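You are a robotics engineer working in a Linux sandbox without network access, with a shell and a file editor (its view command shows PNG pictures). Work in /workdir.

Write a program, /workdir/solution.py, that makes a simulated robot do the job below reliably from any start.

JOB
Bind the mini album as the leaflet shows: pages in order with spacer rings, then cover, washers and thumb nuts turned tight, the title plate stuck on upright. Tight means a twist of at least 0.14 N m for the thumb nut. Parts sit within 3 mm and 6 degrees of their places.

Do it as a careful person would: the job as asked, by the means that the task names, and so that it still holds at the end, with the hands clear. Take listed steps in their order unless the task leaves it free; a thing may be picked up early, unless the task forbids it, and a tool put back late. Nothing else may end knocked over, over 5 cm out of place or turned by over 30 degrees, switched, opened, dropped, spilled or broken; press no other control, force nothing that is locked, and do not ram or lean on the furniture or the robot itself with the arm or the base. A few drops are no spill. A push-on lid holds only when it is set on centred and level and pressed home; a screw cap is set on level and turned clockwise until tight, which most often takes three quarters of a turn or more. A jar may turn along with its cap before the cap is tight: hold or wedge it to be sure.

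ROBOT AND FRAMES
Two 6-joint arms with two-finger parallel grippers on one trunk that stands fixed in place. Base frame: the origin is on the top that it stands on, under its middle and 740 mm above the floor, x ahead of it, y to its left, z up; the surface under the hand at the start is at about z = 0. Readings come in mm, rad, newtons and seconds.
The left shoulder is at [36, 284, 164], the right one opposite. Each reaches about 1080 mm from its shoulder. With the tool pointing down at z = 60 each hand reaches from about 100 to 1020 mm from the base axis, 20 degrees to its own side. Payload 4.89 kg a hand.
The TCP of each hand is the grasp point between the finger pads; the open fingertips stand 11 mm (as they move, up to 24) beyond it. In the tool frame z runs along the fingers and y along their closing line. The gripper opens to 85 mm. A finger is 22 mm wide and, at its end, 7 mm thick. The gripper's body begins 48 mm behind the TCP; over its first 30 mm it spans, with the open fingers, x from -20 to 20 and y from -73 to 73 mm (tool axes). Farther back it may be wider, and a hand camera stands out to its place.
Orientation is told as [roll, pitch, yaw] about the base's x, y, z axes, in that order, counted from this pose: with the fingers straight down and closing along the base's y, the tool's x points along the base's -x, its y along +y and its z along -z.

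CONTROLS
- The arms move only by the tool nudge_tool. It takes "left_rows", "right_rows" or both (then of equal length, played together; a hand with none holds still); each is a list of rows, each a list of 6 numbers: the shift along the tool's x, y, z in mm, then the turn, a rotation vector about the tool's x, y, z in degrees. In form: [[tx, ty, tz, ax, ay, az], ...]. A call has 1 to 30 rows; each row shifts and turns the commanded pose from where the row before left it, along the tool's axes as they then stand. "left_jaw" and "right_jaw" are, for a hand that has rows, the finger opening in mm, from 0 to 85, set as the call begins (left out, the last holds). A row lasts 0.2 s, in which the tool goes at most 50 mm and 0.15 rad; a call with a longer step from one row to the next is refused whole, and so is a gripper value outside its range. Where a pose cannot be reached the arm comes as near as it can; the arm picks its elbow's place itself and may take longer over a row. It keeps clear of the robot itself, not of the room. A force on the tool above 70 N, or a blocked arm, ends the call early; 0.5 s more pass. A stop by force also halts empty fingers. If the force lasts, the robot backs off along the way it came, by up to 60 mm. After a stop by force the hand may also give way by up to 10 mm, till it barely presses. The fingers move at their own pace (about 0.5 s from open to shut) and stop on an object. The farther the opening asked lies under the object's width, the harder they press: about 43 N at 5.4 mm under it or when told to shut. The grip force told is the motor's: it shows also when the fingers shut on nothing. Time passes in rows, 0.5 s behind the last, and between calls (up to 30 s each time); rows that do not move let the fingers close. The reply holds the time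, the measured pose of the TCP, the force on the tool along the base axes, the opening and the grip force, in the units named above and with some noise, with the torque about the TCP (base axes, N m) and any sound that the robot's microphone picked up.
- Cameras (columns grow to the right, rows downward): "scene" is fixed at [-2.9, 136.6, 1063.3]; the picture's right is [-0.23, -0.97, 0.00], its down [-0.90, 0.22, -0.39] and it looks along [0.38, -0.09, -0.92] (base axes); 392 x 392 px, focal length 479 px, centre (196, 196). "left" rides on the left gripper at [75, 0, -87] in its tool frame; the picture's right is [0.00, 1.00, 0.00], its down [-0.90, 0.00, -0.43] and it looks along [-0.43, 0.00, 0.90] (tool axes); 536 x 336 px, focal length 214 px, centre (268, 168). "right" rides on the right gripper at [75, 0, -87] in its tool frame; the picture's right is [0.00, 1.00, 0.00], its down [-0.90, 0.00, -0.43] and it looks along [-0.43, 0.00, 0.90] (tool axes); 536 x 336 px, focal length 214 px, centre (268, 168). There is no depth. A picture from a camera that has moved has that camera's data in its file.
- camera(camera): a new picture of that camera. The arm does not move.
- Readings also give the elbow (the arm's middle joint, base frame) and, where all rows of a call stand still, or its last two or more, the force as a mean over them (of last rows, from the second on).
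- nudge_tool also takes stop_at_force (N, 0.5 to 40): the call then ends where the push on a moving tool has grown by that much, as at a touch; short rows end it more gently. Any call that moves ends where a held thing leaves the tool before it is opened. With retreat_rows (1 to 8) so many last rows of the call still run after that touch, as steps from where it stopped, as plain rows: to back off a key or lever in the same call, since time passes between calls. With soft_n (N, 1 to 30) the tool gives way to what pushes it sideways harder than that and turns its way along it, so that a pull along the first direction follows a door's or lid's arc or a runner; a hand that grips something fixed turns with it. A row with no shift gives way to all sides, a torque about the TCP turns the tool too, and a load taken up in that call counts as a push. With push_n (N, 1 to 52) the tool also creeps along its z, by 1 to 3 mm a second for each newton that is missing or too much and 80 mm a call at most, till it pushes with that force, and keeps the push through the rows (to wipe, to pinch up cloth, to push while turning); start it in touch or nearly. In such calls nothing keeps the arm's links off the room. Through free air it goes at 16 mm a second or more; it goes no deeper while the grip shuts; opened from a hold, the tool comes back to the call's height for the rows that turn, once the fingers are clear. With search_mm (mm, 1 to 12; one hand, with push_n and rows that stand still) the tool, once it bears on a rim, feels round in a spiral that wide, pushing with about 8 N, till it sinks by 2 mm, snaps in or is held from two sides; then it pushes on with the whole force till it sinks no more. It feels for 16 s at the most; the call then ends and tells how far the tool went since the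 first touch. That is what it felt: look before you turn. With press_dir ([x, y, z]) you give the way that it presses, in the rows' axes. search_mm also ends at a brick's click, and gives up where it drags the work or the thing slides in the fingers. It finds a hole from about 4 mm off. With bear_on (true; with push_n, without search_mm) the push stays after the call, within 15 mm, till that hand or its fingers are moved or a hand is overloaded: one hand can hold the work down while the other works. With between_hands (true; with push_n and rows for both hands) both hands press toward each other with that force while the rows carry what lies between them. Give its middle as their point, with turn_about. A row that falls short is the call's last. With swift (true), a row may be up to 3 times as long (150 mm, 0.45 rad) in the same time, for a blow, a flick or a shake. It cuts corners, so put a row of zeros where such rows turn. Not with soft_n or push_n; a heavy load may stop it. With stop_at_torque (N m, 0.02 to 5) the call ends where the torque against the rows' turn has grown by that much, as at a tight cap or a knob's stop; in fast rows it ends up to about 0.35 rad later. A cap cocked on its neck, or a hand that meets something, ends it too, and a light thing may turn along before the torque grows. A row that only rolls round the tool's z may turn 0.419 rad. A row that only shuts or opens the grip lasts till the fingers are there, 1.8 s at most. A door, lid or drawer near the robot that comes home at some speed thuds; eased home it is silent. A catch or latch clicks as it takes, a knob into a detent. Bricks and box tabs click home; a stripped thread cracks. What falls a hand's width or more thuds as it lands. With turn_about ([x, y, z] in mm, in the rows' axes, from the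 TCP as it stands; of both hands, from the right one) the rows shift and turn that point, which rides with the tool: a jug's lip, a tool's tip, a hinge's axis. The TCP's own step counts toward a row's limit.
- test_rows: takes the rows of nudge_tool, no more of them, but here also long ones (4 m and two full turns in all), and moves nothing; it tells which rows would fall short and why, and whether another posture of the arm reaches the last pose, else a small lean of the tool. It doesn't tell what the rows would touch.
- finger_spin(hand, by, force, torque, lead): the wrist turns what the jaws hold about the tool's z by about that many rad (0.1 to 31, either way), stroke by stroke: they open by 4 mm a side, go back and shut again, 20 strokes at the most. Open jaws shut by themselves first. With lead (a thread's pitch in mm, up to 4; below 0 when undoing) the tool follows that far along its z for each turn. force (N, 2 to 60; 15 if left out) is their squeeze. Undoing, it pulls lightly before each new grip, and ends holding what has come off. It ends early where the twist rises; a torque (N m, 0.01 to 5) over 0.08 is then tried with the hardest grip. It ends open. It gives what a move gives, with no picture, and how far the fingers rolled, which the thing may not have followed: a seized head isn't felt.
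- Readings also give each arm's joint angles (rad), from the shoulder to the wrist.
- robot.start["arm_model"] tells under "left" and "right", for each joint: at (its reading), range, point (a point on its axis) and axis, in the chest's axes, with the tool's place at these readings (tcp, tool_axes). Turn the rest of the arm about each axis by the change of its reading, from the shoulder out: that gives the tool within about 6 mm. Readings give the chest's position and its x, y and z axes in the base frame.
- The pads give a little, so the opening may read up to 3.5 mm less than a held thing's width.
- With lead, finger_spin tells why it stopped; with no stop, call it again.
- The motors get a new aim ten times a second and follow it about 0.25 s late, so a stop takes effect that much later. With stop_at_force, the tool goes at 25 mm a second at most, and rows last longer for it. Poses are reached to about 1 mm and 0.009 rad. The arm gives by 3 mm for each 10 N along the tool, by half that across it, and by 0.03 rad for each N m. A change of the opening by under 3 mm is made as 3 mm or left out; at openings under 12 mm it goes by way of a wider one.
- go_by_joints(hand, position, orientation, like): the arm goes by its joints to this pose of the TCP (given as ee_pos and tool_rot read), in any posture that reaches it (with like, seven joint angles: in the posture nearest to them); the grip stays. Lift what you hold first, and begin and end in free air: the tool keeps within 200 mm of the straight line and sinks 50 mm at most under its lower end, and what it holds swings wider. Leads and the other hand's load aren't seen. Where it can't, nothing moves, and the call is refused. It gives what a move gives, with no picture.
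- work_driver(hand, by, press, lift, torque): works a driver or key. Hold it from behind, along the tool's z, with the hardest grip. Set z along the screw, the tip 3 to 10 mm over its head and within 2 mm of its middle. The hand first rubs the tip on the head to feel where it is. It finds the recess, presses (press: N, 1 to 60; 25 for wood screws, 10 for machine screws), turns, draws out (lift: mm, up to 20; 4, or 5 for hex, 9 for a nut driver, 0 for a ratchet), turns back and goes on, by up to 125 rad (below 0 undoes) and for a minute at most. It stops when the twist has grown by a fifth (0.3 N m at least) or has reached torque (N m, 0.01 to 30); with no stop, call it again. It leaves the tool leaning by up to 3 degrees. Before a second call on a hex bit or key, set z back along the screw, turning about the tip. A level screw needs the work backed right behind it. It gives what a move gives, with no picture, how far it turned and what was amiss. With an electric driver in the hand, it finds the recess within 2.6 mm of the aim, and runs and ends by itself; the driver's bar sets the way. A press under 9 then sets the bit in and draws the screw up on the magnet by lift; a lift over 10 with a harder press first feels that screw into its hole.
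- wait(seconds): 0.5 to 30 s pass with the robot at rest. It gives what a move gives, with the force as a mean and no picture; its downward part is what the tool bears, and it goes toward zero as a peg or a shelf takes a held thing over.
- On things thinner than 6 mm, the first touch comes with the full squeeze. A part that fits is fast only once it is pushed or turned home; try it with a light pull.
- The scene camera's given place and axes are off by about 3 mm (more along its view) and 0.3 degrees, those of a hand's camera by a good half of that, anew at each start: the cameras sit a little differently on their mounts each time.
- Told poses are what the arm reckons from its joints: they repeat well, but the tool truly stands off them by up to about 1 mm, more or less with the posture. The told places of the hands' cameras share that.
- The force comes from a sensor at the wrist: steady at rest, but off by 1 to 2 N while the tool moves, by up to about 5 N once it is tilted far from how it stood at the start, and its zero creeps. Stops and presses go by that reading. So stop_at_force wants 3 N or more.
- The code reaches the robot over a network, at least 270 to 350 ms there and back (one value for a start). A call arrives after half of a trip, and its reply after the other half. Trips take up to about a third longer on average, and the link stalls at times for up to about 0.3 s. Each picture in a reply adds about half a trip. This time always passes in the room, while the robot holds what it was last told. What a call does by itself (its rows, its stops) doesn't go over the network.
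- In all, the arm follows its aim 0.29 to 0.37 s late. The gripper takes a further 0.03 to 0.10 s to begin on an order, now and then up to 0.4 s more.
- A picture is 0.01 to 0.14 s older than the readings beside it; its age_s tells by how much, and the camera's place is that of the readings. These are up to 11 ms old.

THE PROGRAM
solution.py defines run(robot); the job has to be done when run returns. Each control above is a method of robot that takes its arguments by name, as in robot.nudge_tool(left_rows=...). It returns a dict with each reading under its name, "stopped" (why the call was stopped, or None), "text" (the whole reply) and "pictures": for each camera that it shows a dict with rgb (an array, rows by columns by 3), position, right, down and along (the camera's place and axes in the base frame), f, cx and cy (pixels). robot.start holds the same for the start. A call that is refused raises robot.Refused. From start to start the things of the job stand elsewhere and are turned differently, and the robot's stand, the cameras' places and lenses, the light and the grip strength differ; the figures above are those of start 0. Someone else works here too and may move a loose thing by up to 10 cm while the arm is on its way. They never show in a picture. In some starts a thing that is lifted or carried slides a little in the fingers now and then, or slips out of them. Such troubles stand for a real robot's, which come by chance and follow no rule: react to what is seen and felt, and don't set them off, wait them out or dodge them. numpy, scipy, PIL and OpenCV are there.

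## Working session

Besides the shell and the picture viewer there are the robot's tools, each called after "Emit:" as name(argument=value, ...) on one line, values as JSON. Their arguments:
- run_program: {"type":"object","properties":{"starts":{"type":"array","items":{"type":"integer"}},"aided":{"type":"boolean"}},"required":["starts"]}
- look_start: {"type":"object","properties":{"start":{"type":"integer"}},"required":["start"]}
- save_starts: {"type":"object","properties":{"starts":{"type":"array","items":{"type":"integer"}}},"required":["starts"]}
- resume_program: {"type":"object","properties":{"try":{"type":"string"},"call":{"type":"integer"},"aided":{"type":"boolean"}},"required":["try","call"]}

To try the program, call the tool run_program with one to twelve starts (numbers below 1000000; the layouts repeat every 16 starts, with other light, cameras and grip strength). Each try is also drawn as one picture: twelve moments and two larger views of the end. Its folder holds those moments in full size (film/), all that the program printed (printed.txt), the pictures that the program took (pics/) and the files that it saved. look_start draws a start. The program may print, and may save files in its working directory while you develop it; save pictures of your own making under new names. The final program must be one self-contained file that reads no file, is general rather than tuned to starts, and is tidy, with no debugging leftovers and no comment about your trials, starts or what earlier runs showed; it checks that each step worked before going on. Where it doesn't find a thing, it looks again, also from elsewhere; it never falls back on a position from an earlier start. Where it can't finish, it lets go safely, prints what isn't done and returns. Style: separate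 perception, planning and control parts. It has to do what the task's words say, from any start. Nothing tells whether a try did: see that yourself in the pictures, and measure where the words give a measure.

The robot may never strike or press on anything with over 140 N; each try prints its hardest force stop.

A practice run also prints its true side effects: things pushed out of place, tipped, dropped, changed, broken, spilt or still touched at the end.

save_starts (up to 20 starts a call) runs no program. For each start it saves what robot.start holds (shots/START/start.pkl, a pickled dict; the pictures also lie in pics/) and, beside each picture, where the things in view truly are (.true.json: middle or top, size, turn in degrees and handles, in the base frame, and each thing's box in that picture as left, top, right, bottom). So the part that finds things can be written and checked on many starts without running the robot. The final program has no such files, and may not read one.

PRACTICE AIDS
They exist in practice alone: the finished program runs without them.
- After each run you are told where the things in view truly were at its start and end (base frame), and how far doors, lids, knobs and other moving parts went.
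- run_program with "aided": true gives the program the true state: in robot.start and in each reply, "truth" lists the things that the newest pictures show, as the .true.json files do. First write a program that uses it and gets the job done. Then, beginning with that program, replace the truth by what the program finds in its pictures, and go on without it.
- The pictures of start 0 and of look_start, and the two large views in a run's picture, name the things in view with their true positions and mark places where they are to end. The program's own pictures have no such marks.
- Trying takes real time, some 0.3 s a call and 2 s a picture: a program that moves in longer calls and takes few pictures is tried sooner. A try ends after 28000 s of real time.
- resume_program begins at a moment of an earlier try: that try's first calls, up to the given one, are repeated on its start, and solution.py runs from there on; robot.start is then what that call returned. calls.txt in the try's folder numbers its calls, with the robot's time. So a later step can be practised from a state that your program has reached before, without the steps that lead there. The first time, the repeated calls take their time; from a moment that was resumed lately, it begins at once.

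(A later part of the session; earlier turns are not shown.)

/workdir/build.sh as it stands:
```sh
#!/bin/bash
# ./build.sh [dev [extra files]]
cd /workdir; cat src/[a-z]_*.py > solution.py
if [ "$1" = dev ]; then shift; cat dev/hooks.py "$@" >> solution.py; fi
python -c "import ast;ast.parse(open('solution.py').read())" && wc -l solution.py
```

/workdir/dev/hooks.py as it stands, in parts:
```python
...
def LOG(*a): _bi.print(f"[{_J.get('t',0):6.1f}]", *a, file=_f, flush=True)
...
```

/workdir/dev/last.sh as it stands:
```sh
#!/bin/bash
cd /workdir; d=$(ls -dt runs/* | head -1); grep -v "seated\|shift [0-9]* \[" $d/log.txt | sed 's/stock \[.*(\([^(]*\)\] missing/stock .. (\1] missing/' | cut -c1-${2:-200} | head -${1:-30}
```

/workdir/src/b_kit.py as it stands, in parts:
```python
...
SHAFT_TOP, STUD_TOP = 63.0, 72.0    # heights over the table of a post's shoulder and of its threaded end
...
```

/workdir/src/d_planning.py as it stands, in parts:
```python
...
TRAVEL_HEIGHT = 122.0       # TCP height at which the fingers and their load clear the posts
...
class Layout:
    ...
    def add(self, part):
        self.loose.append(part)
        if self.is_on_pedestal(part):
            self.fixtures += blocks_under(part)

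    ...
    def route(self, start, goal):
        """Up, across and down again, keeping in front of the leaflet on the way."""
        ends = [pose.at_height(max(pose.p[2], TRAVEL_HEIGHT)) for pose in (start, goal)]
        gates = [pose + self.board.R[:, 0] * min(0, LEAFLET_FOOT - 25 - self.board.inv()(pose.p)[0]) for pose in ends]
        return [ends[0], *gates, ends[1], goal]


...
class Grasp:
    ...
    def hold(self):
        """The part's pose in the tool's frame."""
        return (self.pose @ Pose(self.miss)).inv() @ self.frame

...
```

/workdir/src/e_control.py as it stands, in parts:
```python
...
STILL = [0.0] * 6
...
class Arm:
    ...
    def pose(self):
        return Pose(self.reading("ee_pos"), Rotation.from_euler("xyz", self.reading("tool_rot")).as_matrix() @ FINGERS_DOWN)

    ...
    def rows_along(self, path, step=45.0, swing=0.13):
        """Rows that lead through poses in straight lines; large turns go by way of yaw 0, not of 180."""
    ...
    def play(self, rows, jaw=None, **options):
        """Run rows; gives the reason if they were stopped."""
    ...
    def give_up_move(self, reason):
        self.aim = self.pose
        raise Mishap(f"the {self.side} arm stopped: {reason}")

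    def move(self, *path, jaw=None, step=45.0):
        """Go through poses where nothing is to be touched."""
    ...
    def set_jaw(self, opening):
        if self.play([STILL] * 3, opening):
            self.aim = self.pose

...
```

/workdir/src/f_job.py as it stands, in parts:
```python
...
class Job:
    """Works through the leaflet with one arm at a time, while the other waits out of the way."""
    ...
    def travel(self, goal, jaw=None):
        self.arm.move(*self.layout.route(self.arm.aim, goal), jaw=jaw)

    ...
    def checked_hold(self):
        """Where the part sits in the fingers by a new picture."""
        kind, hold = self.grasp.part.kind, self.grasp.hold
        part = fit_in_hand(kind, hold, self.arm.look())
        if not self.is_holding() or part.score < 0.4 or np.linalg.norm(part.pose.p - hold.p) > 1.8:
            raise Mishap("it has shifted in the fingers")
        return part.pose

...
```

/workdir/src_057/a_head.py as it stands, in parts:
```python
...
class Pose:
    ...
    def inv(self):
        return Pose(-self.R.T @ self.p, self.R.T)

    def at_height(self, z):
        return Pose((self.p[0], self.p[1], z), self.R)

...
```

Emit:
resume_program(try="057_start1005", call=68, aided=true)

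```text
start 1005: the program ran to its end; ended at 193 s after 58 calls; force stops 0; side effects: none; picture: runs/064_start1005/film.png
truly, at the start (base frame, mm): album page middle [370.0, -270.0, 21.0], turned -90.0 degrees; spacer ring middle [257.0, 153.0, 12.0], turned 63.0 degrees; spacer ring middle [101.0, 77.0, 4.0], turned -30.0 degrees; album page middle [265.0, 240.0, 21.0], turned -90.0 degrees; spacer ring middle [205.0, 198.0, 12.0], turned -176.0 degrees; spacer ring middle [139.0, 52.0, 4.0], turned 50.0 degrees; album page middle [470.0, 240.0, 21.0], turned -90.0 degrees; spacer ring middle [322.0, 308.0, 12.0], turned -13.0 degrees; album page middle [265.0, -270.0, 21.0], turned -90.0 degrees; spacer ring middle [352.0, 88.0, 12.0], turned 78.0 degrees; spacer ring middle [390.0, -140.0, 12.0], turned 11.0 degrees; album front cover middle [471.0, -270.0, 18.0], turned -90.0 degrees; title plate middle [370.0, 240.0, 19.0], turned -90.0 degrees; flower washer middle [460.0, 110.0, 18.0], turned -90.0 degrees; flower washer middle [460.0, -140.0, 18.0], turned -90.0 degrees; thumb nut middle [429.0, 153.0, 14.0], turned 67.0 degrees
truly, at the end (base frame, mm): album page middle [370.0, -14.0, 17.0], turned -90.0 degrees; spacer ring middle [257.0, 153.0, 12.0], turned 63.0 degrees; spacer ring middle [101.0, 77.0, 4.0], turned -30.0 degrees; album page middle [265.0, 240.0, 21.0], turned -90.0 degrees; spacer ring middle [205.0, 198.0, 12.0], turned -176.0 degrees; spacer ring middle [139.0, 52.0, 4.0], turned 50.0 degrees; album page middle [470.0, 240.0, 21.0], turned -90.0 degrees; spacer ring middle [322.0, 308.0, 12.0], turned -13.0 degrees; spacer ring middle [354.0, -139.0, 12.0], turned 28.0 degrees; album page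 middle [265.0, -270.0, 21.0], turned -90.0 degrees; spacer ring middle [352.0, 88.0, 12.0], turned 78.0 degrees; spacer ring middle [390.0, -139.0, 12.0], turned 11.0 degrees; album front cover middle [471.0, -270.0, 18.0], turned -90.0 degrees; title plate middle [370.0, 240.0, 19.0], turned -90.0 degrees; flower washer middle [460.0, 110.0, 18.0], turned -90.0 degrees; flower washer middle [460.0, -140.0, 18.0], turned -90.0 degrees
Stopped: test over: bound
Not done: orange page at 12 mm; spacer ring on the left post at 15 mm; spacer ring on the right post at 15 mm; green page at 23 mm; spacer ring on the left post at 26 mm; spacer ring on the right post at 26 mm; yellow page at 34 mm; spacer ring on the left post at 36 mm; spacer ring on the right post at 36 mm; purple page at 44 mm; spacer ring on the left post at 47 mm; spacer ring on the right post at 47 mm; cover at 55 mm; washer on the left post at 59 mm; washer on the right post at 59 mm; thumb nut on the left post at 62 mm; thumb nut on the right post at 62 mm; title plate at 59 mm
```

```bash
cd /workdir && dev/last.sh
```

```text
[   0.0] == recover call 68 orange page at 12 mm
[ 130.1] stock .. ('page', 370, -172, 19, 0.89, 4)] missing []
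[ 136.3] == bind call 98 orange page at 12 mm
[ 140.9]    again #9 orange page [ 370.52 -173.68   20.56] yaw 0.2 tilt 6 {'hole': 0.79, 'outline': 1.0, 'photo': 0.97} seen 1.0 moved [ 0.   -0.8   0.68] [('page', [369.0, -173.0, 19.0], -90.0, 5)]
[ 143.2]    again #10 orange page [ 370.52 -173.77   19.56] yaw 0.2 tilt 6 {'hole': 0.81, 'outline': 0.85, 'photo': 0.97} seen 1.8 moved [-0.   -0.09 -1.  ] [('page', [369.0, -173.0, 19.0], -90.0, 5)]
[ 150.8]    took orange page shift 0 l p[ 363.6 -176.4   43.1] aim[ 364.21 -176.19   42.75] yaw 90.1 F[0.5, 0.2, 0.7] Tz 0.04 w 23.9 g 28.7 want [ 364.21 -176.19   42.75]
[ 153.2]    inhand #11 orange page [-0.22 -0.08  0.  ] 0.05 {'hole': 0.92, 'photo': 0.73, 'outline': 0.5} 0.68 [371.39 -15.27  98.54] [('page', [370.0, -15.0, 97.0], -90.0, 1)]
[ 156.7]    weigh -0.9
[ 163.3]    touch to 89.4 l p[365.9 -15.8  94.7] aim[365.78 -15.53  94.7 ] yaw 90.1 F[0.4, 0.1, 1.3] Tz 0.02 w 23.9 g 28.6
[ 168.2]    push 2.5 l p[365.5 -15.   94.2] aim[365.78 -15.53  93.58] yaw 90.1 F[-0.8, -0.3, 3.0] Tz 0.02 w 23.9 g 29.0
[ 170.1]    touch to 89.4 l p[365.6 -15.   93.9] aim[365.78 -15.53  93.9 ] yaw 90.1 F[-0.2, -0.4, 0.5] Tz 0.02 w 23.9 g 28.9
[ 175.0]    push 2.5 l p[365.7 -14.9  86.5] aim[365.78 -15.53  85.88] yaw 90.0 F[-0.7, -0.7, 0.6] Tz 0.0 w 23.9 g 28.6
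[ 181.2]    touch to 38.1 l p[365.8 -15.4  42.4] aim[365.78 -15.53  42.4 ] yaw 90.0 F[0.3, 0.3, 1.5] Tz 0.02 w 23.9 g 28.7
[ 190.6] >> Stopped: test over: bound
[ 193.1] >> Not done: orange page at 12 mm; spacer ring on the left post at 15 mm; spacer ring on the right post at 15 mm; green page at 23 mm; spacer ring on the left post at 26 mm; spacer ring on th
[ 193.1] end, cpu 3.707466428
```

```bash
cd /workdir && cat > dev/drop.py <<'EOF'

import random as _random
_P = {'spacer ring': 0.03, 'cover': 0.5, 'washer': 0.35, 'thumb nut': 0.25, 'title plate': 0.7}
_put_on = Job.put_on
def _dropping(j, step):
    arm = j.arm
    if 'rng' not in _J: _J['rng'] = _random.Random(int(abs(arm.robot.start['left_ee_pos'][0] * 977))); _J['done'] = set()
    rng = _J['rng']
    if id(step) not in _J['done'] and rng.random() < _P.get(step.kind.name, 0.3):
        _J['done'].add(id(step))
        seat = j.album @ step.seat
        goal = (seat @ j.grasp.hold.inv()).at_height(TRAVEL_HEIGHT)
        rows = arm.rows_along(j.layout.route(arm.aim, goal))
        k = rng.randint(2, len(rows) + 2)
        if k > len(rows):
            j.travel(goal); seated = seat @ j.checked_hold().inv(); j.is_offered = True
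            arm.move(seated.at_height(rng.uniform(STUD_TOP + seated.p[2] - step.seat.p[2] + 1, TRAVEL_HEIGHT)))
        else:
            arm.play(rows[:k])
        LOG('DROP', step, f'row {k}/{len(rows)}', arm.pose.p)
        arm.play((rows[k:] + [STILL] * 2)[:2], step.kind.grip_width + 6)
        arm.set_jaw(step.kind.grip_width - step.kind.squeezes[-1])
        arm.give_up_move('dropped for a test')
    _J['done'].add(id(step))
    return _put_on(j, step)
Job.put_on = _dropping
_print = print
def print(*a):
    LOG('>>', *a)
    if str(a[0]).startswith(('Stopped', 'The album')): _bi.print(*a)
EOF
./build.sh dev dev/drop.py
```

```text
1930 solution.py
```

Emit:
run_program(starts=[1008,1009,1010,1011,1012,1013,1014,1015,1016,1017], aided=true)

```text
start 1008: the program ran to its end; ended at 1574 s after 781 calls; force stops 0; side effects: none; picture: runs/065_start1008/film.png
truly, at the start (base frame, mm): album page middle [370.0, -170.0, 21.0], turned -90.0 degrees; spacer ring middle [471.0, 23.0, 12.0], turned -134.0 degrees; spacer ring middle [281.0, 208.0, 12.0], turned 68.0 degrees; album page middle [265.0, 340.0, 21.0], turned -90.0 degrees; spacer ring middle [175.0, -5.0, 4.0], turned -117.0 degrees; spacer ring middle [135.0, 12.0, 4.0], turned -107.0 degrees; album page middle [470.0, 340.0, 21.0], turned -90.0 degrees; spacer ring middle [388.0, 233.0, 12.0], turned 178.0 degrees; spacer ring middle [340.0, -26.0, 12.0], turned -156.0 degrees; album page middle [265.0, -170.0, 21.0], turned -90.0 degrees; spacer ring middle [575.0, 354.0, 4.0], turned -108.0 degrees; spacer ring middle [200.0, -140.0, 12.0], turned -157.0 degrees; album front cover middle [471.0, -170.0, 18.0], turned -90.0 degrees; title plate middle [370.0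, 340.0, 19.0], turned -90.0 degrees; flower washer middle [460.0, 210.0, 18.0], turned -90.0 degrees; flower washer middle [460.0, -40.0, 18.0], turned -90.0 degrees
truly, at the end (base frame, mm): album page middle [370.0, 85.0, 17.0], turned -90.0 degrees; album page middle [370.0, 85.0, 28.0], turned -90.0 degrees; album page middle [370.0, 85.0, 39.0], turned -91.0 degrees; album page middle [369.0, 85.0, 50.0], turned -91.0 degrees; album front cover middle [370.0, 86.0, 57.0], turned -91.0 degrees; title plate middle [361.0, 86.0, 62.0], turned -90.0 degrees; flower washer middle [390.0, 127.0, 60.0], turned -91.0 degrees; flower washer middle [389.0, 43.0, 60.0], turned -91.0 degrees; thumb nut middle [390.0, 127.0, 68.0], turned 157.0 degrees; thumb nut middle [389.0, 43.0, 68.0], turned 174.0 degrees; album back cover middle [370.0, 85.0, 40.0], turned -90.0 degrees; album project board middle [355.0, 85.0, 8.0], turned -90.0 degrees; album leaflet middle [616.0, 85.0, 133.0], turned -90.0 degrees
The album is bound.

start 1009: the program ran to its end; ended at 2706 s after 1557 calls; force stops 0; side effects: none; picture: runs/065_start1009/film.png
truly, at the start (base frame, mm): album page middle [370.0, -170.0, 21.0], turned -90.0 degrees; spacer ring middle [555.0, 414.0, 4.0], turned -50.0 degrees; spacer ring middle [362.0, 205.0, 12.0], turned 8.0 degrees; album page middle [265.0, 340.0, 21.0], turned -90.0 degrees; spacer ring middle [265.0, 83.0, 12.0], turned 166.0 degrees; spacer ring middle [194.0, -242.0, 12.0], turned -54.0 degrees; album page middle [470.0, 340.0, 21.0], turned -90.0 degrees; spacer ring middle [334.0, -73.0, 12.0], turned -128.0 degrees; spacer ring middle [158.0, -25.0, 4.0], turned -15.0 degrees; album page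 middle [265.0, -170.0, 21.0], turned -90.0 degrees; spacer ring middle [116.0, 177.0, 4.0], turned 142.0 degrees; spacer ring middle [401.0, -25.0, 12.0], turned 82.0 degrees; album front cover middle [471.0, -170.0, 18.0], turned -90.0 degrees; title plate middle [370.0, 340.0, 19.0], turned -90.0 degrees; flower washer middle [460.0, 210.0, 18.0], turned -90.0 degrees; flower washer middle [460.0, -40.0, 18.0], turned -90.0 degrees
truly, at the end (base frame, mm): album page middle [366.0, 77.0, 29.0], turned -92.0 degrees; spacer ring middle [395.0, 125.0, 55.0], turned 61.0 degrees; album page middle [376.0, 78.0, 40.0], turned -89.0 degrees; album page middle [375.0, 82.0, 51.0], turned -91.0 degrees; album front cover middle [471.0, -170.0, 18.0], turned -90.0 degrees; title plate middle [370.0, 340.0, 19.0], turned -90.0 degrees; flower washer middle [460.0, 210.0, 18.0], turned -90.0 degrees; flower washer middle [460.0, -40.0, 18.0], turned -90.0 degrees; thumb nut middle [488.0, 164.0, 14.0], turned 155.0 degrees; thumb nut middle [312.0, 167.0, 14.0], turned 83.0 degrees; album back cover middle [391.0, 129.0, 44.0], turned -92.0 degrees; album project board middle [355.0, 85.0, 8.0], turned -90.0 degrees; album leaflet middle [616.0, 85.0, 133.0], turned -90.0 degrees
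Stopped: no loose spacer ring is to be seen

start 1010: the program ran to its end; ended at 1514 s after 781 calls; force stops 0; side effects: none; picture: runs/065_start1010/film.png
truly, at the start (base frame, mm): album page middle [320.0, -170.0, 21.0], turned -90.0 degrees; spacer ring middle [208.0, -84.0, 12.0], turned 87.0 degrees; spacer ring middle [217.0, 39.0, 12.0], turned -77.0 degrees; album page middle [215.0, 340.0, 21.0], turned -90.0 degrees; spacer ring middle [142.0, 93.0, 12.0], turned 106.0 degrees; spacer ring middle [150.0, -204.0, 12.0], turned -109.0 degrees; album page middle [420.0, 340.0, 21.0], turned -90.0 degrees; spacer ring middle [360.0, -8.0, 12.0], turned 126.0 degrees; spacer ring middle [56.0, 158.0, 4.0], turned 90.0 degrees; album page middle [215.0, -170.0, 21.0], turned -90.0 degrees; spacer ring middle [309.0, 286.0, 12.0], turned -108.0 degrees; spacer ring middle [215.0, 170.0, 12.0], turned -32.0 degrees; album front cover middle [421.0, -170.0, 18.0], turned -90.0 degrees; title plate middle [320.0, 340.0, 19.0], turned -90.0 degrees; flower washer middle [410.0, 210.0, 18.0], turned -90.0 degrees; flower washer middle [410.0, -40.0, 18.0], turned -90.0 degrees
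truly, at the end (base frame, mm): album page middle [320.0, 85.0, 17.0], turned -90.0 degrees; album page middle [320.0, 86.0, 28.0], turned -91.0 degrees; album page middle [320.0, 85.0, 39.0], turned -91.0 degrees; album page middle [320.0, 85.0, 50.0], turned -91.0 degrees; album front cover middle [320.0, 86.0, 57.0], turned -91.0 degrees; title plate middle [312.0, 86.0, 62.0], turned -91.0 degrees; flower washer middle [339.0, 43.0, 60.0], turned -89.0 degrees; flower washer middle [340.0, 127.0, 60.0], turned -92.0 degrees; thumb nut middle [339.0, 43.0, 68.0], turned 169.0 degrees; thumb nut middle [340.0, 127.0, 68.0], turned 160.0 degrees; album back cover middle [320.0, 85.0, 40.0], turned -91.0 degrees; album project board middle [305.0, 85.0, 8.0], turned -90.0 degrees; album leaflet middle [566.0, 85.0, 133.0], turned -90.0 degrees
The album is bound.

start 1011: the program ran to its end; ended at 1621 s after 814 calls; force stops 0; side effects: none; picture: runs/065_start1011/film.png
truly, at the start (base frame, mm): album page middle [320.0, -220.0, 21.0], turned -90.0 degrees; album page middle [215.0, 290.0, 21.0], turned -90.0 degrees; album page middle [420.0, 290.0, 21.0], turned -90.0 degrees; album page middle [215.0, -220.0, 21.0], turned -90.0 degrees; album front cover middle [421.0, -220.0, 18.0], turned -90.0 degrees; title plate middle [320.0, 290.0, 19.0], turned -90.0 degrees; flower washer middle [410.0, 160.0, 18.0], turned -90.0 degrees; flower washer middle [410.0, -90.0, 18.0], turned -90.0 degrees; thumb nut middle [443.0, 114.0, 14.0], turned 16.0 degrees; thumb nut middle [148.0, -112.0, 14.0], turned 99.0 degrees; album leaflet middle [566.0, 35.0, 133.0], turned -90.0 degrees; album back cover middle [320.0, 35.0,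 40.0], turned -90.0 degrees; album project board middle [305.0, 35.0, 8.0], turned -90.0 degrees; cotton napkin middle [304.0, -438.0, 23.0], its own corners [[310.0, -448.0, 1.0], [264.0, -534.0, 1.0], [329.0, -464.0, 1.0], [351.0, -316.0, 1.0]], 21% lying open
truly, at the end (base frame, mm): album page middle [319.0, 35.0, 17.0], turned -90.0 degrees; album page middle [320.0, 35.0, 28.0], turned -90.0 degrees; album page middle [319.0, 35.0, 39.0], turned -90.0 degrees; album front cover middle [320.0, 35.0, 57.0], turned -90.0 degrees; title plate middle [312.0, 35.0, 62.0], turned -90.0 degrees; flower washer middle [340.0, -8.0, 60.0], turned -90.0 degrees; flower washer middle [339.0, 76.0, 60.0], turned -90.0 degrees; thumb nut middle [339.0, 77.0, 68.0], turned -104.0 degrees; thumb nut middle [340.0, -7.0, 68.0], turned 5.0 degrees; album back cover middle [320.0, 35.0, 40.0], turned -90.0 degrees; album project board middle [304.0, 35.0, 8.0], turned -90.0 degrees; album leaflet middle [566.0, 35.0, 133.0], turned -90.0 degrees
The album is bound.

start 1012: the program ran to its end; ended at 1503 s after 765 calls; force stops 0; side effects: none; picture: runs/065_start1012/film.png
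truly, at the start (base frame, mm): album page middle [370.0, -270.0, 21.0], turned -90.0 degrees; spacer ring middle [414.0, 169.0, 12.0], turned 121.0 degrees; album page middle [265.0, 240.0, 21.0], turned -90.0 degrees; spacer ring middle [307.0, -47.0, 12.0], turned 133.0 degrees; album page middle [470.0, 240.0, 21.0], turned -90.0 degrees; album page middle [265.0, -270.0, 21.0], turned -90.0 degrees; album front cover middle [471.0, -270.0, 18.0], turned -90.0 degrees; title plate middle [370.0, 240.0, 19.0], turned -90.0 degrees; flower washer middle [460.0, 110.0, 18.0], turned -90.0 degrees; flower washer middle [460.0, -140.0, 18.0], turned -90.0 degrees; thumb nut middle [470.0, 45.0, 14.0], turned -90.0 degrees; thumb nut middle [388.0, -109.0, 14.0], turned -39.0 degrees; album leaflet middle [616.0, -15.0, 133.0], turned -90.0 degrees; album back cover middle [370.0, -15.0, 40.0], turned -90.0 degrees; cotton napkin middle [354.0, -488.0, 23.0], its own corners [[360.0, -498.0, 1.0], [314.0, -584.0, 1.0], [379.0, -514.0, 1.0], [401.0, -366.0, 1.0]], 21% lying open; album project board middle [355.0, -15.0, 8.0], turned -90.0 degrees
truly, at the end (base frame, mm): album page middle [370.0, -15.0, 39.0], turned -90.0 degrees; album front cover middle [370.0, -14.0, 57.0], turned -91.0 degrees; title plate middle [362.0, -13.0, 62.0], turned -90.0 degrees; flower washer middle [390.0, 27.0, 60.0], turned -135.0 degrees; flower washer middle [389.0, -57.0, 60.0], turned -91.0 degrees; thumb nut middle [389.0, -57.0, 68.0], turned 141.0 degrees; thumb nut middle [390.0, 27.0, 68.0], turned -66.0 degrees; album back cover middle [370.0, -15.0, 40.0], turned -90.0 degrees; album project board middle [355.0, -15.0, 8.0], turned -90.0 degrees; album leaflet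 middle [616.0, -15.0, 133.0], turned -90.0 degrees
The album is bound.

start 1013: the program ran to its end; ended at 1910 s after 1102 calls; force stops 0; side effects: none; picture: runs/065_start1013/film.png
truly, at the start (base frame, mm): album page middle [320.0, -170.0, 21.0], turned -90.0 degrees; spacer ring middle [157.0, -136.0, 12.0], turned -83.0 degrees; spacer ring middle [132.0, 219.0, 8.0], turned 158.0 degrees; album page middle [215.0, 340.0, 21.0], turned -90.0 degrees; spacer ring middle [267.0, 297.0, 12.0], turned -49.0 degrees; album page middle [420.0, 340.0, 21.0], turned -90.0 degrees; spacer ring middle [147.0, 98.0, 12.0], turned -32.0 degrees; spacer ring middle [295.0, 219.0, 12.0], turned 102.0 degrees; album page middle [215.0, -170.0, 21.0], turned -90.0 degrees; spacer ring middle [259.0, 184.0, 12.0], turned 178.0 degrees; spacer ring middle [183.0, -72.0, 12.0], turned -43.0 degrees; album front cover middle [421.0, -170.0, 18.0], turned -90.0 degrees; title plate middle [320.0, 340.0, 19.0], turned -90.0 degrees; flower washer middle [410.0, 210.0, 18.0], turned -90.0 degrees; flower washer middle [410.0, -40.0, 18.0], turned -90.0 degrees; thumb nut middle [420.0, 145.0, 14.0], turned -90.0 degrees
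truly, at the end (base frame, mm): album page middle [320.0, 86.0, 17.0], turned -91.0 degrees; album page middle [320.0, 85.0, 28.0], turned -91.0 degrees; album page middle [320.0, 86.0, 39.0], turned -91.0 degrees; album page middle [320.0, 86.0, 50.0], turned -91.0 degrees; album front cover middle [320.0, 85.0, 57.0], turned -91.0 degrees; title plate middle [312.0, 86.0, 62.0], turned -92.0 degrees; flower washer middle [340.0, 127.0, 60.0], turned -91.0 degrees; flower washer middle [339.0, 43.0, 60.0], turned -91.0 degrees; thumb nut middle [339.0, 43.0, 68.0], turned 168.0 degrees; thumb nut middle [340.0, 127.0, 68.0], turned -177.0 degrees; album back cover middle [320.0, 85.0, 40.0], turned -91.0 degrees; album project board middle [305.0, 85.0, 8.0], turned -90.0 degrees; album leaflet middle [566.0, 85.0, 133.0], turned -90.0 degrees
The album is bound.

start 1014: the program ran to its end; ended at 1518 s after 690 calls; force stops 0; side effects: none; picture: runs/065_start1014/film.png
truly, at the start (base frame, mm): album page middle [370.0, -220.0, 21.0], turned -90.0 degrees; spacer ring middle [286.0, 35.0, 12.0], turned -72.0 degrees; spacer ring middle [202.0, -203.0, 12.0], turned 80.0 degrees; album page middle [265.0, 290.0, 21.0], turned -90.0 degrees; spacer ring middle [117.0, 123.0, 4.0], turned 16.0 degrees; spacer ring middle [213.0, -126.0, 12.0], turned -153.0 degrees; album page middle [470.0, 290.0, 21.0], turned -90.0 degrees; spacer ring middle [424.0, -37.0, 12.0], turned 150.0 degrees; spacer ring middle [393.0, 121.0, 12.0], turned 162.0 degrees; album page middle [265.0, -220.0, 21.0], turned -90.0 degrees; spacer ring middle [183.0, 81.0, 8.0], turned 6.0 degrees; spacer ring middle [338.0, 209.0, 12.0], turned -175.0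 degrees; album front cover middle [471.0, -220.0, 18.0], turned -90.0 degrees; title plate middle [370.0, 290.0, 19.0], turned -90.0 degrees; flower washer middle [460.0, 160.0, 18.0], turned -90.0 degrees; flower washer middle [460.0, -90.0, 18.0], turned -90.0 degrees
truly, at the end (base frame, mm): album page middle [370.0, 35.0, 17.0], turned -90.0 degrees; album page middle [370.0, 35.0, 28.0], turned -91.0 degrees; album page middle [370.0, 35.0, 39.0], turned -91.0 degrees; album front cover middle [370.0, 35.0, 57.0], turned -91.0 degrees; title plate middle [361.0, 35.0, 62.0], turned -92.0 degrees; flower washer middle [390.0, -7.0, 60.0], turned -91.0 degrees; flower washer middle [390.0, 77.0, 60.0], turned -91.0 degrees; thumb nut middle [390.0, 77.0, 68.0], turned 151.0 degrees; thumb nut middle [389.0, -7.0, 68.0], turned -106.0 degrees; album back cover middle [370.0, 35.0, 40.0], turned -90.0 degrees; album project board middle [355.0, 35.0, 8.0], turned -90.0 degrees; album leaflet middle [616.0, 35.0, 133.0], turned -90.0 degrees
The album is bound.

start 1015: the program ran to its end; ended at 1450 s after 659 calls; force stops 0; side effects: none; picture: runs/065_start1015/film.png
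truly, at the start (base frame, mm): album page middle [370.0, -270.0, 21.0], turned -90.0 degrees; spacer ring middle [280.0, -105.0, 12.0], turned 92.0 degrees; spacer ring middle [198.0, -89.0, 12.0], turned -112.0 degrees; album page middle [265.0, 240.0, 21.0], turned -90.0 degrees; spacer ring middle [414.0, 250.0, 12.0], turned 118.0 degrees; spacer ring middle [282.0, -13.0, 12.0], turned 85.0 degrees; album page middle [470.0, 240.0, 21.0], turned -90.0 degrees; spacer ring middle [426.0, 340.0, 4.0], turned -175.0 degrees; spacer ring middle [289.0, -66.0, 12.0], turned -109.0 degrees; album page middle [265.0, -270.0, 21.0], turned -90.0 degrees; spacer ring middle [327.0, 339.0, 4.0], turned 91.0 degrees; spacer ring middle [341.0, 84.0, 12.0], turned 81.0 degrees; album front cover middle [471.0, -270.0, 18.0], turned -90.0 degrees; title plate middle [370.0, 240.0, 19.0], turned -90.0 degrees; flower washer middle [460.0, 110.0, 18.0], turned -90.0 degrees; flower washer middle [460.0, -140.0, 18.0], turned -90.0 degrees
truly, at the end (base frame, mm): album page middle [370.0, -16.0, 17.0], turned -91.0 degrees; album page middle [370.0, -16.0, 28.0], turned -91.0 degrees; album page middle [370.0, -16.0, 39.0], turned -91.0 degrees; album front cover middle [370.0, -16.0, 57.0], turned -91.0 degrees; title plate middle [361.0, -15.0, 62.0], turned -91.0 degrees; flower washer middle [389.0, -58.0, 60.0], turned -88.0 degrees; flower washer middle [390.0, 26.0, 60.0], turned -87.0 degrees; thumb nut middle [389.0, -58.0, 68.0], turned 107.0 degrees; thumb nut middle [390.0, 26.0, 68.0], turned 167.0 degrees; album back cover middle [370.0, -16.0, 40.0], turned -91.0 degrees; album project board middle [355.0, -15.0, 8.0], turned -90.0 degrees; album leaflet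 middle [616.0, -15.0, 133.0], turned -90.0 degrees
The album is bound.

start 1016: the program ran to its end; ended at 2368 s after 1446 calls; force stops 0; side effects: none; picture: runs/065_start1016/film.png
truly, at the start (base frame, mm): album page middle [320.0, -170.0, 21.0], turned -90.0 degrees; spacer ring middle [90.0, -5.0, 4.0], turned 59.0 degrees; spacer ring middle [242.0, 73.0, 12.0], turned -72.0 degrees; album page middle [215.0, 340.0, 21.0], turned -90.0 degrees; spacer ring middle [436.0, -1.0, 12.0], turned 177.0 degrees; spacer ring middle [197.0, 258.0, 12.0], turned -87.0 degrees; album page middle [420.0, 340.0, 21.0], turned -90.0 degrees; spacer ring middle [152.0, 106.0, 12.0], turned -177.0 degrees; spacer ring middle [344.0, 185.0, 12.0], turned -93.0 degrees; album page middle [215.0, -170.0, 21.0], turned -90.0 degrees; spacer ring middle [264.0, 218.0, 12.0], turned 46.0 degrees; spacer ring middle [392.0, 88.0, 12.0], turned -16.0 degrees; album front cover middle [421.0, -170.0, 18.0], turned -90.0 degrees; title plate middle [320.0, 340.0, 19.0], turned -90.0 degrees; flower washer middle [410.0, 210.0, 18.0], turned -90.0 degrees; flower washer middle [410.0, -40.0, 18.0], turned -90.0 degrees
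truly, at the end (base frame, mm): album page middle [320.0, 86.0, 17.0], turned -90.0 degrees; album page middle [320.0, 86.0, 28.0], turned -90.0 degrees; album page middle [320.0, 86.0, 39.0], turned -90.0 degrees; album front cover middle [320.0, 86.0, 57.0], turned -90.0 degrees; title plate middle [316.0, 213.0, 11.0], turned -95.0 degrees; flower washer middle [339.0, 128.0, 60.0], turned -90.0 degrees; flower washer middle [340.0, 44.0, 60.0], turned -90.0 degrees; thumb nut middle [339.0, 128.0, 68.0], turned 154.0 degrees; thumb nut middle [340.0, 44.0, 68.0], turned -175.0 degrees; album back cover middle [320.0, 85.0, 40.0], turned -90.0 degrees; album project board middle [305.0, 85.0, 8.0], turned -90.0 degrees; album leaflet middle [566.0, 85.0, 133.0], turned -90.0 degrees
Stopped: the title plate at 59 mm couldn't be bound

start 1017: the program ran to its end; ended at 1337 s after 935 calls; force stops 0; side effects: none; picture: runs/065_start1017/film.png
truly, at the start (base frame, mm): album page middle [320.0, -220.0, 21.0], turned -90.0 degrees; spacer ring middle [338.0, -106.0, 12.0], turned -132.0 degrees; spacer ring middle [131.0, 28.0, 8.0], turned -90.0 degrees; album page middle [215.0, 290.0, 21.0], turned -90.0 degrees; spacer ring middle [202.0, 202.0, 12.0], turned -124.0 degrees; spacer ring middle [172.0, 35.0, 12.0], turned -47.0 degrees; album page middle [420.0, 290.0, 21.0], turned -90.0 degrees; spacer ring middle [273.0, -102.0, 12.0], turned -175.0 degrees; spacer ring middle [121.0, -37.0, 4.0], turned 74.0 degrees; album page middle [215.0, -220.0, 21.0], turned -90.0 degrees; spacer ring middle [523.0, 329.0, 4.0], turned -119.0 degrees; spacer ring middle [294.0, 237.0, 12.0], turned 35.0 degrees; album front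 cover middle [421.0, -220.0, 18.0], turned -90.0 degrees; title plate middle [320.0, 290.0, 19.0], turned -90.0 degrees; flower washer middle [410.0, 160.0, 18.0], turned -90.0 degrees; flower washer middle [410.0, -90.0, 18.0], turned -90.0 degrees
truly, at the end (base frame, mm): album page middle [320.0, 35.0, 17.0], turned -90.0 degrees; spacer ring middle [131.0, 28.0, 8.0], turned -90.0 degrees; album page middle [321.0, 36.0, 50.0], turned -92.0 degrees; spacer ring middle [202.0, 202.0, 12.0], turned -125.0 degrees; spacer ring middle [172.0, 35.0, 12.0], turned -47.0 degrees; album page middle [420.0, 290.0, 21.0], turned -90.0 degrees; spacer ring middle [121.0, -37.0, 4.0], turned 74.0 degrees; album page middle [215.0, -220.0, 21.0], turned -90.0 degrees; spacer ring middle [523.0, 329.0, 4.0], turned -119.0 degrees; spacer ring middle [294.0, 237.0, 12.0], turned 35.0 degrees; album front cover middle [421.0, -220.0, 18.0], turned -90.0 degrees; title plate middle [320.0, 290.0, 19.0], turned -90.0 degrees; flower washer middle [410.0, 160.0, 18.0], turned -90.0 degrees; flower washer middle [410.0, -90.0, 18.0], turned -90.0 degrees; thumb nut middle [420.0, 95.0, 14.0], turned -90.0 degrees; thumb nut middle [500.0, -223.0, 6.0], turned -163.0 degrees
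Stopped: the green page at 23 mm couldn't be bound
```

```bash
cd /workdir; for s in 1008 1010 1011 1012 1013 1014 1015; do echo "== $s"; grep "DROP\|>> [^b]" runs/065_start$s/log.txt | grep -v "dropped for a test\|is bound" | cut -c1-100; done; for s in 1009 1016 1017; do echo "== $s"; grep "DROP\|>> [^b]" runs/065_start$s/log.txt | grep -v "dropped for a test\|is bound\|Not done" | cut -c1-120; done
```

```text
== 1008
[  99.0] DROP orange page at 12 mm row 3/8 [ 364.8 -128.   121.9]
[ 518.0] DROP yellow page at 34 mm row 4/9 [436.9 266.9 122.3]
[ 928.1] DROP washer on the right post at 59 mm row 4/5 [413.3  15.1 121.8]
[1004.5] >> washer on the right post at 59 mm: it isn't where it was seen
[1533.4] DROP title plate at 59 mm row 9/8 [361.2  85.6  99.2]
== 1010
[ 582.3] DROP purple page at 44 mm row 10/9 [316.2  85.2 110.6]
[ 705.3] >> spacer ring on the right post at 47 mm: it has to be laid down and taken anew
[1400.2] DROP title plate at 59 mm row 4/8 [316.8 255.  121.9]
== 1011
[ 203.2] >> spacer ring on the right post at 15 mm: it isn't where it was seen
[ 489.3] DROP yellow page at 34 mm row 7/9 [343.3 107.8 121.4]
[1515.2] DROP title plate at 59 mm row 2/8 [317.3 289.2 121.5]
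== 1012
[ 570.1] DROP spacer ring on the right post at 47 mm row 6/10 [259.5  33.7 122. ]
[ 709.9] DROP washer on the left post at 59 mm row 2/5 [459.5 110.2 121.7]
[ 762.6] >> washer on the left post at 59 mm: it has shifted in the fingers
[ 818.6] >> washer on the left post at 59 mm: it has shifted in the fingers
[ 875.0] >> washer on the left post at 59 mm: it has shifted in the fingers
[1464.4] DROP title plate at 59 mm row 10/8 [361.1 -12.6 104.4]
== 1013
[ 189.9] >> spacer ring on the left post at 15 mm: it isn't where it was seen
[ 675.4] DROP purple page at 44 mm row 9/9 [315.   85.6 121.6]
[1026.5] >> spacer ring on the right post at 47 mm: it has to be laid down and taken anew
[1295.1] DROP thumb nut on the left post at 62 mm row 7/5 [340.5 127.8 113.6]
== 1014
[ 625.4] >> spacer ring on the right post at 47 mm: it has to be laid down and taken anew
[ 739.7] DROP cover at 55 mm row 2/9 [ 470.3 -220.3  122.4]
[1127.1] DROP thumb nut on the right post at 62 mm row 8/9 [349.9 -16.6 122.1]
[1475.7] DROP title plate at 59 mm row 10/8 [361.3  34.5 105.1]
== 1015
[ 160.9] >> spacer ring on the left post at 15 mm: it isn't where it was seen
[ 409.3] DROP yellow page at 34 mm row 5/9 [422.4 129.8 122.1]
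[ 800.7] DROP washer on the left post at 59 mm row 6/6 [390.8  25.5 122.2]
== 1009
[  99.4] DROP orange page at 12 mm row 6/8 [365.8  -0.4 123. ]
[ 233.6] >> orange page at 12 mm: it doesn't slide down the posts
[ 389.8] >> orange page at 12 mm: it isn't seen on its seat
[ 711.0] >> spacer ring on the right post at 15 mm: it isn't where it was seen
[ 900.8] >> spacer ring on the left post at 26 mm: the fingers met something on their way down
[1027.0] >> spacer ring on the left post at 26 mm: it doesn't slide down the posts
[1158.4] >> spacer ring on the left post at 26 mm: it doesn't slide down the posts
[1289.0] >> spacer ring on the left post at 26 mm: it doesn't slide down the posts
[1489.9] DROP yellow page at 34 mm row 6/9 [408.7 194.1 122.1]
[1553.7] >> yellow page at 34 mm: the fingers met something on their way down
[1733.4] >> spacer ring on the left post at 36 mm: it isn't seen on its seat
[1845.7] >> spacer ring on the left post at 36 mm: it isn't where it was seen
[1878.7] >> spacer ring on the left post at 36 mm: the left arm stopped: stopped in row 11 (left hand): the held thing l
[1974.4] >> spacer ring on the left post at 36 mm: it isn't seen on its seat
[2166.5] DROP purple page at 44 mm row 5/9 [308.5 -60.  121.8]
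[2360.8] >> spacer ring on the right post at 47 mm: neither hand can get at it
[2550.6] >> spacer ring on the right post at 47 mm: neither hand can get at it
[2695.9] >> Stopped: no loose spacer ring is to be seen
== 1016
[  99.9] >> orange page at 12 mm: the left arm stopped: stopped in row 7 (left hand): the held thing left the tool; the 
[ 345.8] DROP green page at 23 mm row 6/9 [269.7 192.  121.5]
[ 645.8] DROP spacer ring on the right post at 36 mm row 3/7 [191.4  94.1 122.1]
[ 798.5] >> spacer ring on the left post at 47 mm: it has to be laid down and taken anew
[ 918.9] >> spacer ring on the right post at 47 mm: it isn't where it was seen
[ 983.6] DROP cover at 55 mm row 10/9 [320.9  84.8 116.2]
[1561.9] DROP title plate at 59 mm row 5/8 [315.7 211.6 121. ]
[1646.4] >> title plate at 59 mm: neither hand can get at it
[1750.2] >> title plate at 59 mm: neither hand can get at it
[1853.6] >> title plate at 59 mm: neither hand can get at it
[1957.4] >> title plate at 59 mm: neither hand can get at it
[2059.7] >> title plate at 59 mm: neither hand can get at it
[2162.4] >> title plate at 59 mm: neither hand can get at it
[2264.2] >> title plate at 59 mm: neither hand can get at it
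[2366.2] >> title plate at 59 mm: neither hand can get at it
[2366.2] >> Stopped: the title plate at 59 mm couldn't be bound
== 1017
[ 113.0] DROP orange page at 12 mm row 3/8 [ 313.5 -176.9  121.9]
[ 396.2] >> green page at 23 mm: the right arm stopped: stopped in row 10 (right hand): the held thing left the tool; th
[ 491.5] >> green page at 23 mm: neither hand can get at it
[ 612.6] >> green page at 23 mm: neither hand can get at it
[ 732.4] >> green page at 23 mm: neither hand can get at it
[ 852.5] >> green page at 23 mm: neither hand can get at it
[ 972.9] >> green page at 23 mm: neither hand can get at it
[1093.7] >> green page at 23 mm: neither hand can get at it
[1213.9] >> green page at 23 mm: neither hand can get at it
[1333.7] >> green page at 23 mm: neither hand can get at it
[1333.7] >> Stopped: the green page at 23 mm couldn't be bound
```

```bash
cd /workdir && f(){ grep -v "shift [0-9]* \[" runs/065_start$1/log.txt | sed 's/stock \[.*(\([^(]*\)\] missing/stock .. (\1] missing/' | awk -v a=$2 -v b=$3 '{t=substr($0,2,6)+0} t>=a && t<=b' | uniq | cut -c1-215; }; echo 1009; f 1009 99 430 | grep -v "seated.*back\|push\|weigh"; echo 1016; f 1016 1561 1650 | grep -v seated; echo 1017;  f 1017 380 495 | grep -v "seated.*orange"; echo 1012; f 1012 745 935 | grep  "again\|touch\|took\|inhand"
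```

```text
1009
[  99.4] DROP orange page at 12 mm row 6/8 [365.8  -0.4 123. ]
[ 102.7] >> orange page at 12 mm: the left arm stopped: dropped for a test
[ 102.7] == recover call 69 orange page at 12 mm
[ 140.6] stock .. ('page', 370, 4, 49, 0.83, 27)] missing []
[ 156.6]    again #29 orange page [370.8    4.28  49.99] yaw -1.3 tilt 28 {'hole': 0.88, 'outline': 0.97, 'photo': 1.0} seen 1.0 moved [ 0.18 -0.68  0.61] [('page', [369.0, 5.0, 49.0], -92.0, 28)]
[ 159.0]    again #30 orange page [370.91   4.44  49.54] yaw -1.5 tilt 28 {'hole': 0.86, 'outline': 0.96, 'photo': 0.99} seen 1.8 moved [ 0.1   0.16 -0.45] [('page', [369.0, 5.0, 49.0], -92.0, 28)]
[ 167.1]    took orange page shift 0 l p[357.1  -2.2  68. ] aim[357.13  -2.1   68.27] yaw 81.3 F[-0.7, 1.0, 0.5] Tz -0.11 w 24.1 g 26.8 want [357.13  -2.1   68.27]
[ 169.5]    inhand #31 orange page [-0.67 -0.09  0.  ] 0.16 {'hole': 1.0, 'outline': 0.98, 'photo': 1.0} 0.70 [372.19  86.06  98.53] [('page', [370.0, 86.0, 99.0], -90.0, 0)]
[ 176.5]    touch to 97.7 l p[365.8  84.3 103.8] aim[365.61  84.47 103.8 ] yaw 90.1 F[0.0, 0.8, 1.4] Tz 0.01 w 24.1 g 26.5
[ 183.4]    touch to 97.7 l p[365.5  84.4 103.7] aim[365.61  84.47 103.7 ] yaw 90.2 F[0.1, 0.0, 1.4] Tz 0.03 w 24.1 g 26.9
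[ 190.5]    touch to 97.7 l p[365.5  84.  103.6] aim[365.61  84.47 103.6 ] yaw 90.2 F[-0.3, -0.1, 1.9] Tz 0.03 w 24.1 g 27.0
[ 197.3]    touch to 97.7 l p[365.7  84.6 103.8] aim[365.61  84.47 103.8 ] yaw 90.1 F[-0.1, -0.2, 0.7] Tz 0.03 w 24.1 g 26.8
[ 204.5]    touch to 97.7 l p[365.8  84.4 103.5] aim[365.61  84.47 103.5 ] yaw 90.2 F[-0.3, 0.1, 0.8] Tz 0.03 w 24.1 g 26.5
[ 211.3]    touch to 97.7 l p[366.   84.4 103.5] aim[365.61  84.47 103.5 ] yaw 90.1 F[-0.9, 0.1, 1.8] Tz 0.0 w 24.1 g 26.2
[ 218.4]    touch to 97.7 l p[366.4  84.8 103.6] aim[365.61  84.47 103.6 ] yaw 90.1 F[0.2, 0.1, 1.1] Tz 0.01 w 24.1 g 26.8
[ 225.3]    touch to 97.7 l p[366.1  84.3 103.8] aim[365.61  84.47 103.8 ] yaw 90.0 F[0.2, 0.3, 1.1] Tz 0.0 w 24.1 g 26.9
[ 233.6] >> orange page at 12 mm: it doesn't slide down the posts
[ 233.6] == recover call 131 orange page at 12 mm
[ 248.6]    touch to 34.7 l p[245.9   0.7  36.6] aim[245.67   1.04  36.6 ] yaw -0.1 F[0.4, -0.3, 1.5] Tz 0.0 w 24.1 g 27.0
[ 284.9] stock .. ('page', 246, -5, 13, 0.92, 0)] missing []
[ 291.9]    again #41 orange page [246.53  -5.3   13.5 ] yaw -90.0 tilt 0 {'hole': 1.0, 'outline': 0.95, 'photo': 1.0} seen 1.0 moved [ 0.01 -0.17  0.06] [('page', [245.0, -4.0, 13.0], 180.0, 0)]
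[ 294.3]    again #42 orange page [246.51  -5.33  13.52] yaw -90.0 tilt 0 {'hole': 1.0, 'outline': 0.96, 'photo': 0.99} seen 1.8 moved [-0.01 -0.03  0.01] [('page', [245.0, -4.0, 13.0], 180.0, 0)]
[ 302.5]    took orange page shift 0 l p[246.7   0.4  36.7] aim[246.52   0.67  36.92] yaw 0.1 F[0.4, 0.3, 1.0] Tz 0.01 w 24.1 g 27.3 want [246.52   0.67  36.92]
[ 306.7]    inhand #43 orange page [ 0.05 -0.06  0.01] -0.17 {'hole': 1.0, 'outline': 1.0, 'photo': 1.0} 0.70 [371.43  85.48  98.14] [('page', [369.0, 85.0, 98.0], -90.0, 0)]
[ 313.5]    touch to 97.6 l p[365.6  85.8 103.8] aim[365.59  85.59 103.8 ] yaw 90.3 F[0.3, 0.4, 1.7] Tz 0.02 w 24.1 g 26.9
[ 320.3]    touch to 97.6 l p[365.7  85.1 103.9] aim[365.59  85.59 103.9 ] yaw 90.3 F[-0.2, -0.2, 2.2] Tz 0.03 w 24.1 g 26.8
[ 327.0]    touch to 97.6 l p[365.9  85.  103.8] aim[365.59  85.59 103.8 ] yaw 90.3 F[-0.1, 0.2, 1.9] Tz 0.02 w 24.1 g 27.0
[ 333.9]    touch to 97.6 l p[366.2  85.1 103.9] aim[365.59  85.59 103.9 ] yaw 90.3 F[0.0, -0.5, 2.1] Tz 0.03 w 24.1 g 26.4
[ 340.9]    touch to 97.6 l p[365.6  84.9 103.5] aim[365.59  85.59 103.5 ] yaw 90.3 F[0.1, 0.5, 1.8] Tz 0.01 w 24.1 g 27.3
[ 347.6]    touch to 97.6 l p[365.8  85.3 103.5] aim[365.59  85.59 103.5 ] yaw 90.3 F[-0.6, 0.1, 1.8] Tz 0.02 w 24.1 g 27.1
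[ 354.4]    touch to 97.6 l p[366.4  85.5 103.7] aim[365.59  85.59 103.7 ] yaw 90.3 F[-0.3, 0.2, 2.1] Tz 0.04 w 24.1 g 26.9
[ 361.2]    touch to 97.6 l p[366.4  85.5 103.4] aim[365.59  85.59 103.4 ] yaw 90.3 F[0.7, 0.5, 0.7] Tz 0.0 w 24.1 g 27.0
[ 381.2]    seated #45 orange page [370.91  85.06  18.53] yaw -0.9 tilt 0 {'outline': 0.26, 'photo': 0.16} seen 1.7 off [-0.76 -0.26  1.33] [('page', [373.0, 89.0, 21.0], -78.0, 0)]
[ 389.8]    seated #47 orange page [372.06  85.07  17.93] yaw 2.0 tilt 0 {'outline': 0.27, 'photo': 0.15} seen 1.7 off [ 0.38 -0.24  0.73] [('page', [373.0, 89.0, 21.0], -78.0, 0)]
[ 389.8] >> orange page at 12 mm: it isn't seen on its seat
[ 389.8] == recover call 210 orange page at 12 mm
[ 400.0]    touch to 38.4 l p[390.4 126.4  99.9] aim[390.51 127.23  99.9 ] yaw 0.3 F[-0.2, 0.3, 1.8] Tz 0.03 w 11.9 g 0.1
[ 406.5]    touch to 38.4 l p[390.8 126.5  99.8] aim[390.51 127.23  99.8 ] yaw 0.3 F[-0.3, -0.2, 1.4] Tz 0.03 w 11.9 g 0.0
[ 413.1]    touch to 38.4 l p[390.6 126.6  99.9] aim[390.51 127.23  99.9 ] yaw 0.3 F[-0.9, 0.5, 0.9] Tz -0.01 w 11.9 g 0.0
1016
[1561.9] DROP title plate at 59 mm row 5/8 [315.7 211.6 121. ]
[1564.9] >> title plate at 59 mm: the right arm stopped: dropped for a test
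[1564.9] == recover call 873 title plate at 59 mm
[1569.8]    inhand #174 title plate [ 0.61 -1.43 -0.  ] 0.01 {'label': 0.38} 0.59 [313.94 126.56  99.13] []
[1604.4] stock .. ('late', 315, 211, 11, 0.96, 0)] missing []
[1646.4] >> title plate at 59 mm: neither hand can get at it
[1646.4] == recover call 927 title plate at 59 mm
1017
[ 382.5]    again #55 green page [216.17 290.55  21.83] yaw 0.1 tilt 0 {'hole': 1.0, 'outline': 1.0, 'photo': 1.0} seen 1.0 moved [ 1.75 -0.62  0.68] [('page', [215.0, 290.0, 21.0], -90.0, 0)]
[ 385.0]    again #56 green page [216.08 290.52  21.77] yaw 0.0 tilt 0 {'hole': 1.0, 'outline': 0.95, 'photo': 1.0} seen 1.8 moved [-0.09 -0.03 -0.06] [('page', [215.0, 290.0, 21.0], -90.0, 0)]
[ 393.3]    took green page shift 0 r p[210.  290.7  45.6] aim[210.08 290.52  45.17] yaw 90.0 F[0.1, 0.5, -0.4] Tz 0.0 w 24.0 g 42.9 want [210.08 290.52  45.17]
[ 396.2]    text r p[314.1  35.6 122.7] aim[210.08 290.52  45.17] yaw 90.0 F[-0.4, 0.4, -0.7] Tz -0.01 w 4.4 g 0.1 ['stopped in row 10 (right hand): the held thing left the tool; the commanded pose is now the measur
[ 396.2] >> green page at 23 mm: the right arm stopped: stopped in row 10 (right hand): the held thing left the tool; the commanded pose is now the measured one
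[ 396.2] == recover call 236 green page at 23 mm
[ 439.6] stock .. ('page', 322, 36, 50, 0.73, 62)] missing []
[ 491.5] >> green page at 23 mm: neither hand can get at it
[ 491.5] == recover call 304 green page at 23 mm
1012
[ 751.5]    again #104 washer [449.93 100.29  14.81] yaw 0.0 tilt 0 {'hole': 1.0, 'rim': 0.97} seen 1.0 moved [ 0.   -0.17  0.04] [('sher', [451.0, 100.0, 16.0], -86.0, 31)]
[ 753.7]    again #105 washer [449.86 100.18  14.59] yaw 0.0 tilt 0 {'hole': 1.0, 'rim': 0.84} seen 2.0 moved [-0.06 -0.11 -0.22] [('sher', [451.0, 100.0, 16.0], -86.0, 31)]
[ 760.5]    took washer shift 0 l p[449.8  99.8  34.9] aim[449.86 100.18  35.19] yaw 45.0 F[-0.3, 0.2, 0.6] Tz 0.0 w 24.8 g 33.1 want [449.86 100.18  35.19]
[ 762.6]    inhand #106 washer [ 2.13  1.3  -0.  ] -0.00 {'hole': 0.08, 'rim': 0.57} 0.80 [387.74  26.77 101.25] [('sher', [391.0, 27.0, 102.0], -86.0, 30)]
[ 773.9]    touch to 32.2 l p[450.1 100.6  34.9] aim[449.93 100.37  34.9 ] yaw 45.0 F[0.1, 0.5, 1.1] Tz 0.0 w 24.8 g 34.0
[ 807.5]    again #113 washer [450.23 101.04  15.53] yaw 0.0 tilt 0 {'hole': 1.0, 'rim': 0.97} seen 1.0 moved [-0.13  0.52  0.02] [('sher', [451.0, 101.0, 16.0], -86.0, 32)]
[ 809.7]    again #114 washer [450.16 100.81  15.14] yaw 0.0 tilt 0 {'hole': 1.0, 'rim': 0.84} seen 2.0 moved [-0.07 -0.23 -0.4 ] [('sher', [451.0, 101.0, 16.0], -86.0, 32)]
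[ 816.5]    took washer shift 0 l p[450.  100.6  36.1] aim[450.16 100.81  35.74] yaw 45.0 F[-0.1, -0.1, 0.8] Tz 0.0 w 24.8 g 33.7 want [450.16 100.81  35.74]
[ 818.6]    inhand #115 washer [2.47 0.28 0.  ] 0.00 {'hole': 0.0, 'rim': 0.52} 0.75 [388.1   25.56 100.36] [('sher', [391.0, 27.0, 101.0], -86.0, 32)]
[ 829.9]    touch to 32.7 l p[450.1 100.5  35.8] aim[450.09 100.83  35.8 ] yaw 45.0 F[0.2, 0.0, 1.4] Tz 0.0 w 24.8 g 33.9
[ 863.7]    again #122 washer [450.39 100.95  14.57] yaw 0.0 tilt 0 {'hole': 1.0, 'rim': 0.97} seen 1.0 moved [ 0.01  0.12 -0.  ] [('sher', [451.0, 101.0, 16.0], -86.0, 32)]
[ 866.1]    again #123 washer [450.29 100.87  14.26] yaw 0.0 tilt 0 {'hole': 1.0, 'rim': 0.78} seen 2.0 moved [-0.11 -0.09 -0.31] [('sher', [451.0, 101.0, 16.0], -86.0, 32)]
[ 872.8]    took washer shift 0 l p[450.3 101.   35.9] aim[450.29 100.87  34.86] yaw 44.9 F[0.1, 0.2, 0.7] Tz 0.01 w 25.2 g 33.6 want [450.29 100.87  34.86]
[ 875.0]    inhand #124 washer [ 2.28  0.56 -0.  ] -0.00 {'hole': 0.0, 'rim': 0.59} 0.77 [388.2   26.2  100.79] [('sher', [391.0, 28.0, 102.0], -86.0, 30)]
[ 886.7]    touch to 30.1 l p[284.8 -24.4  35.7] aim[284.22 -24.46  35.7 ] yaw -0.0 F[0.2, 0.5, 0.9] Tz 0.01 w 25.2 g 34.1
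[ 926.4]    again #134 washer [286.5  -23.12  10.17] yaw -0.0 tilt 0 {'hole': 1.0, 'rim': 1.0} seen 1.0 moved [-0.23  0.19  0.11] [('sher', [287.0, -24.0, 10.0], -134.0, 0)]
[ 928.6]    again #135 washer [286.44 -23.16  10.34] yaw -0.0 tilt 0 {'hole': 1.0, 'rim': 1.0} seen 2.0 moved [-0.06 -0.04  0.18] [('sher', [287.0, -24.0, 10.0], -134.0, 0)]
```

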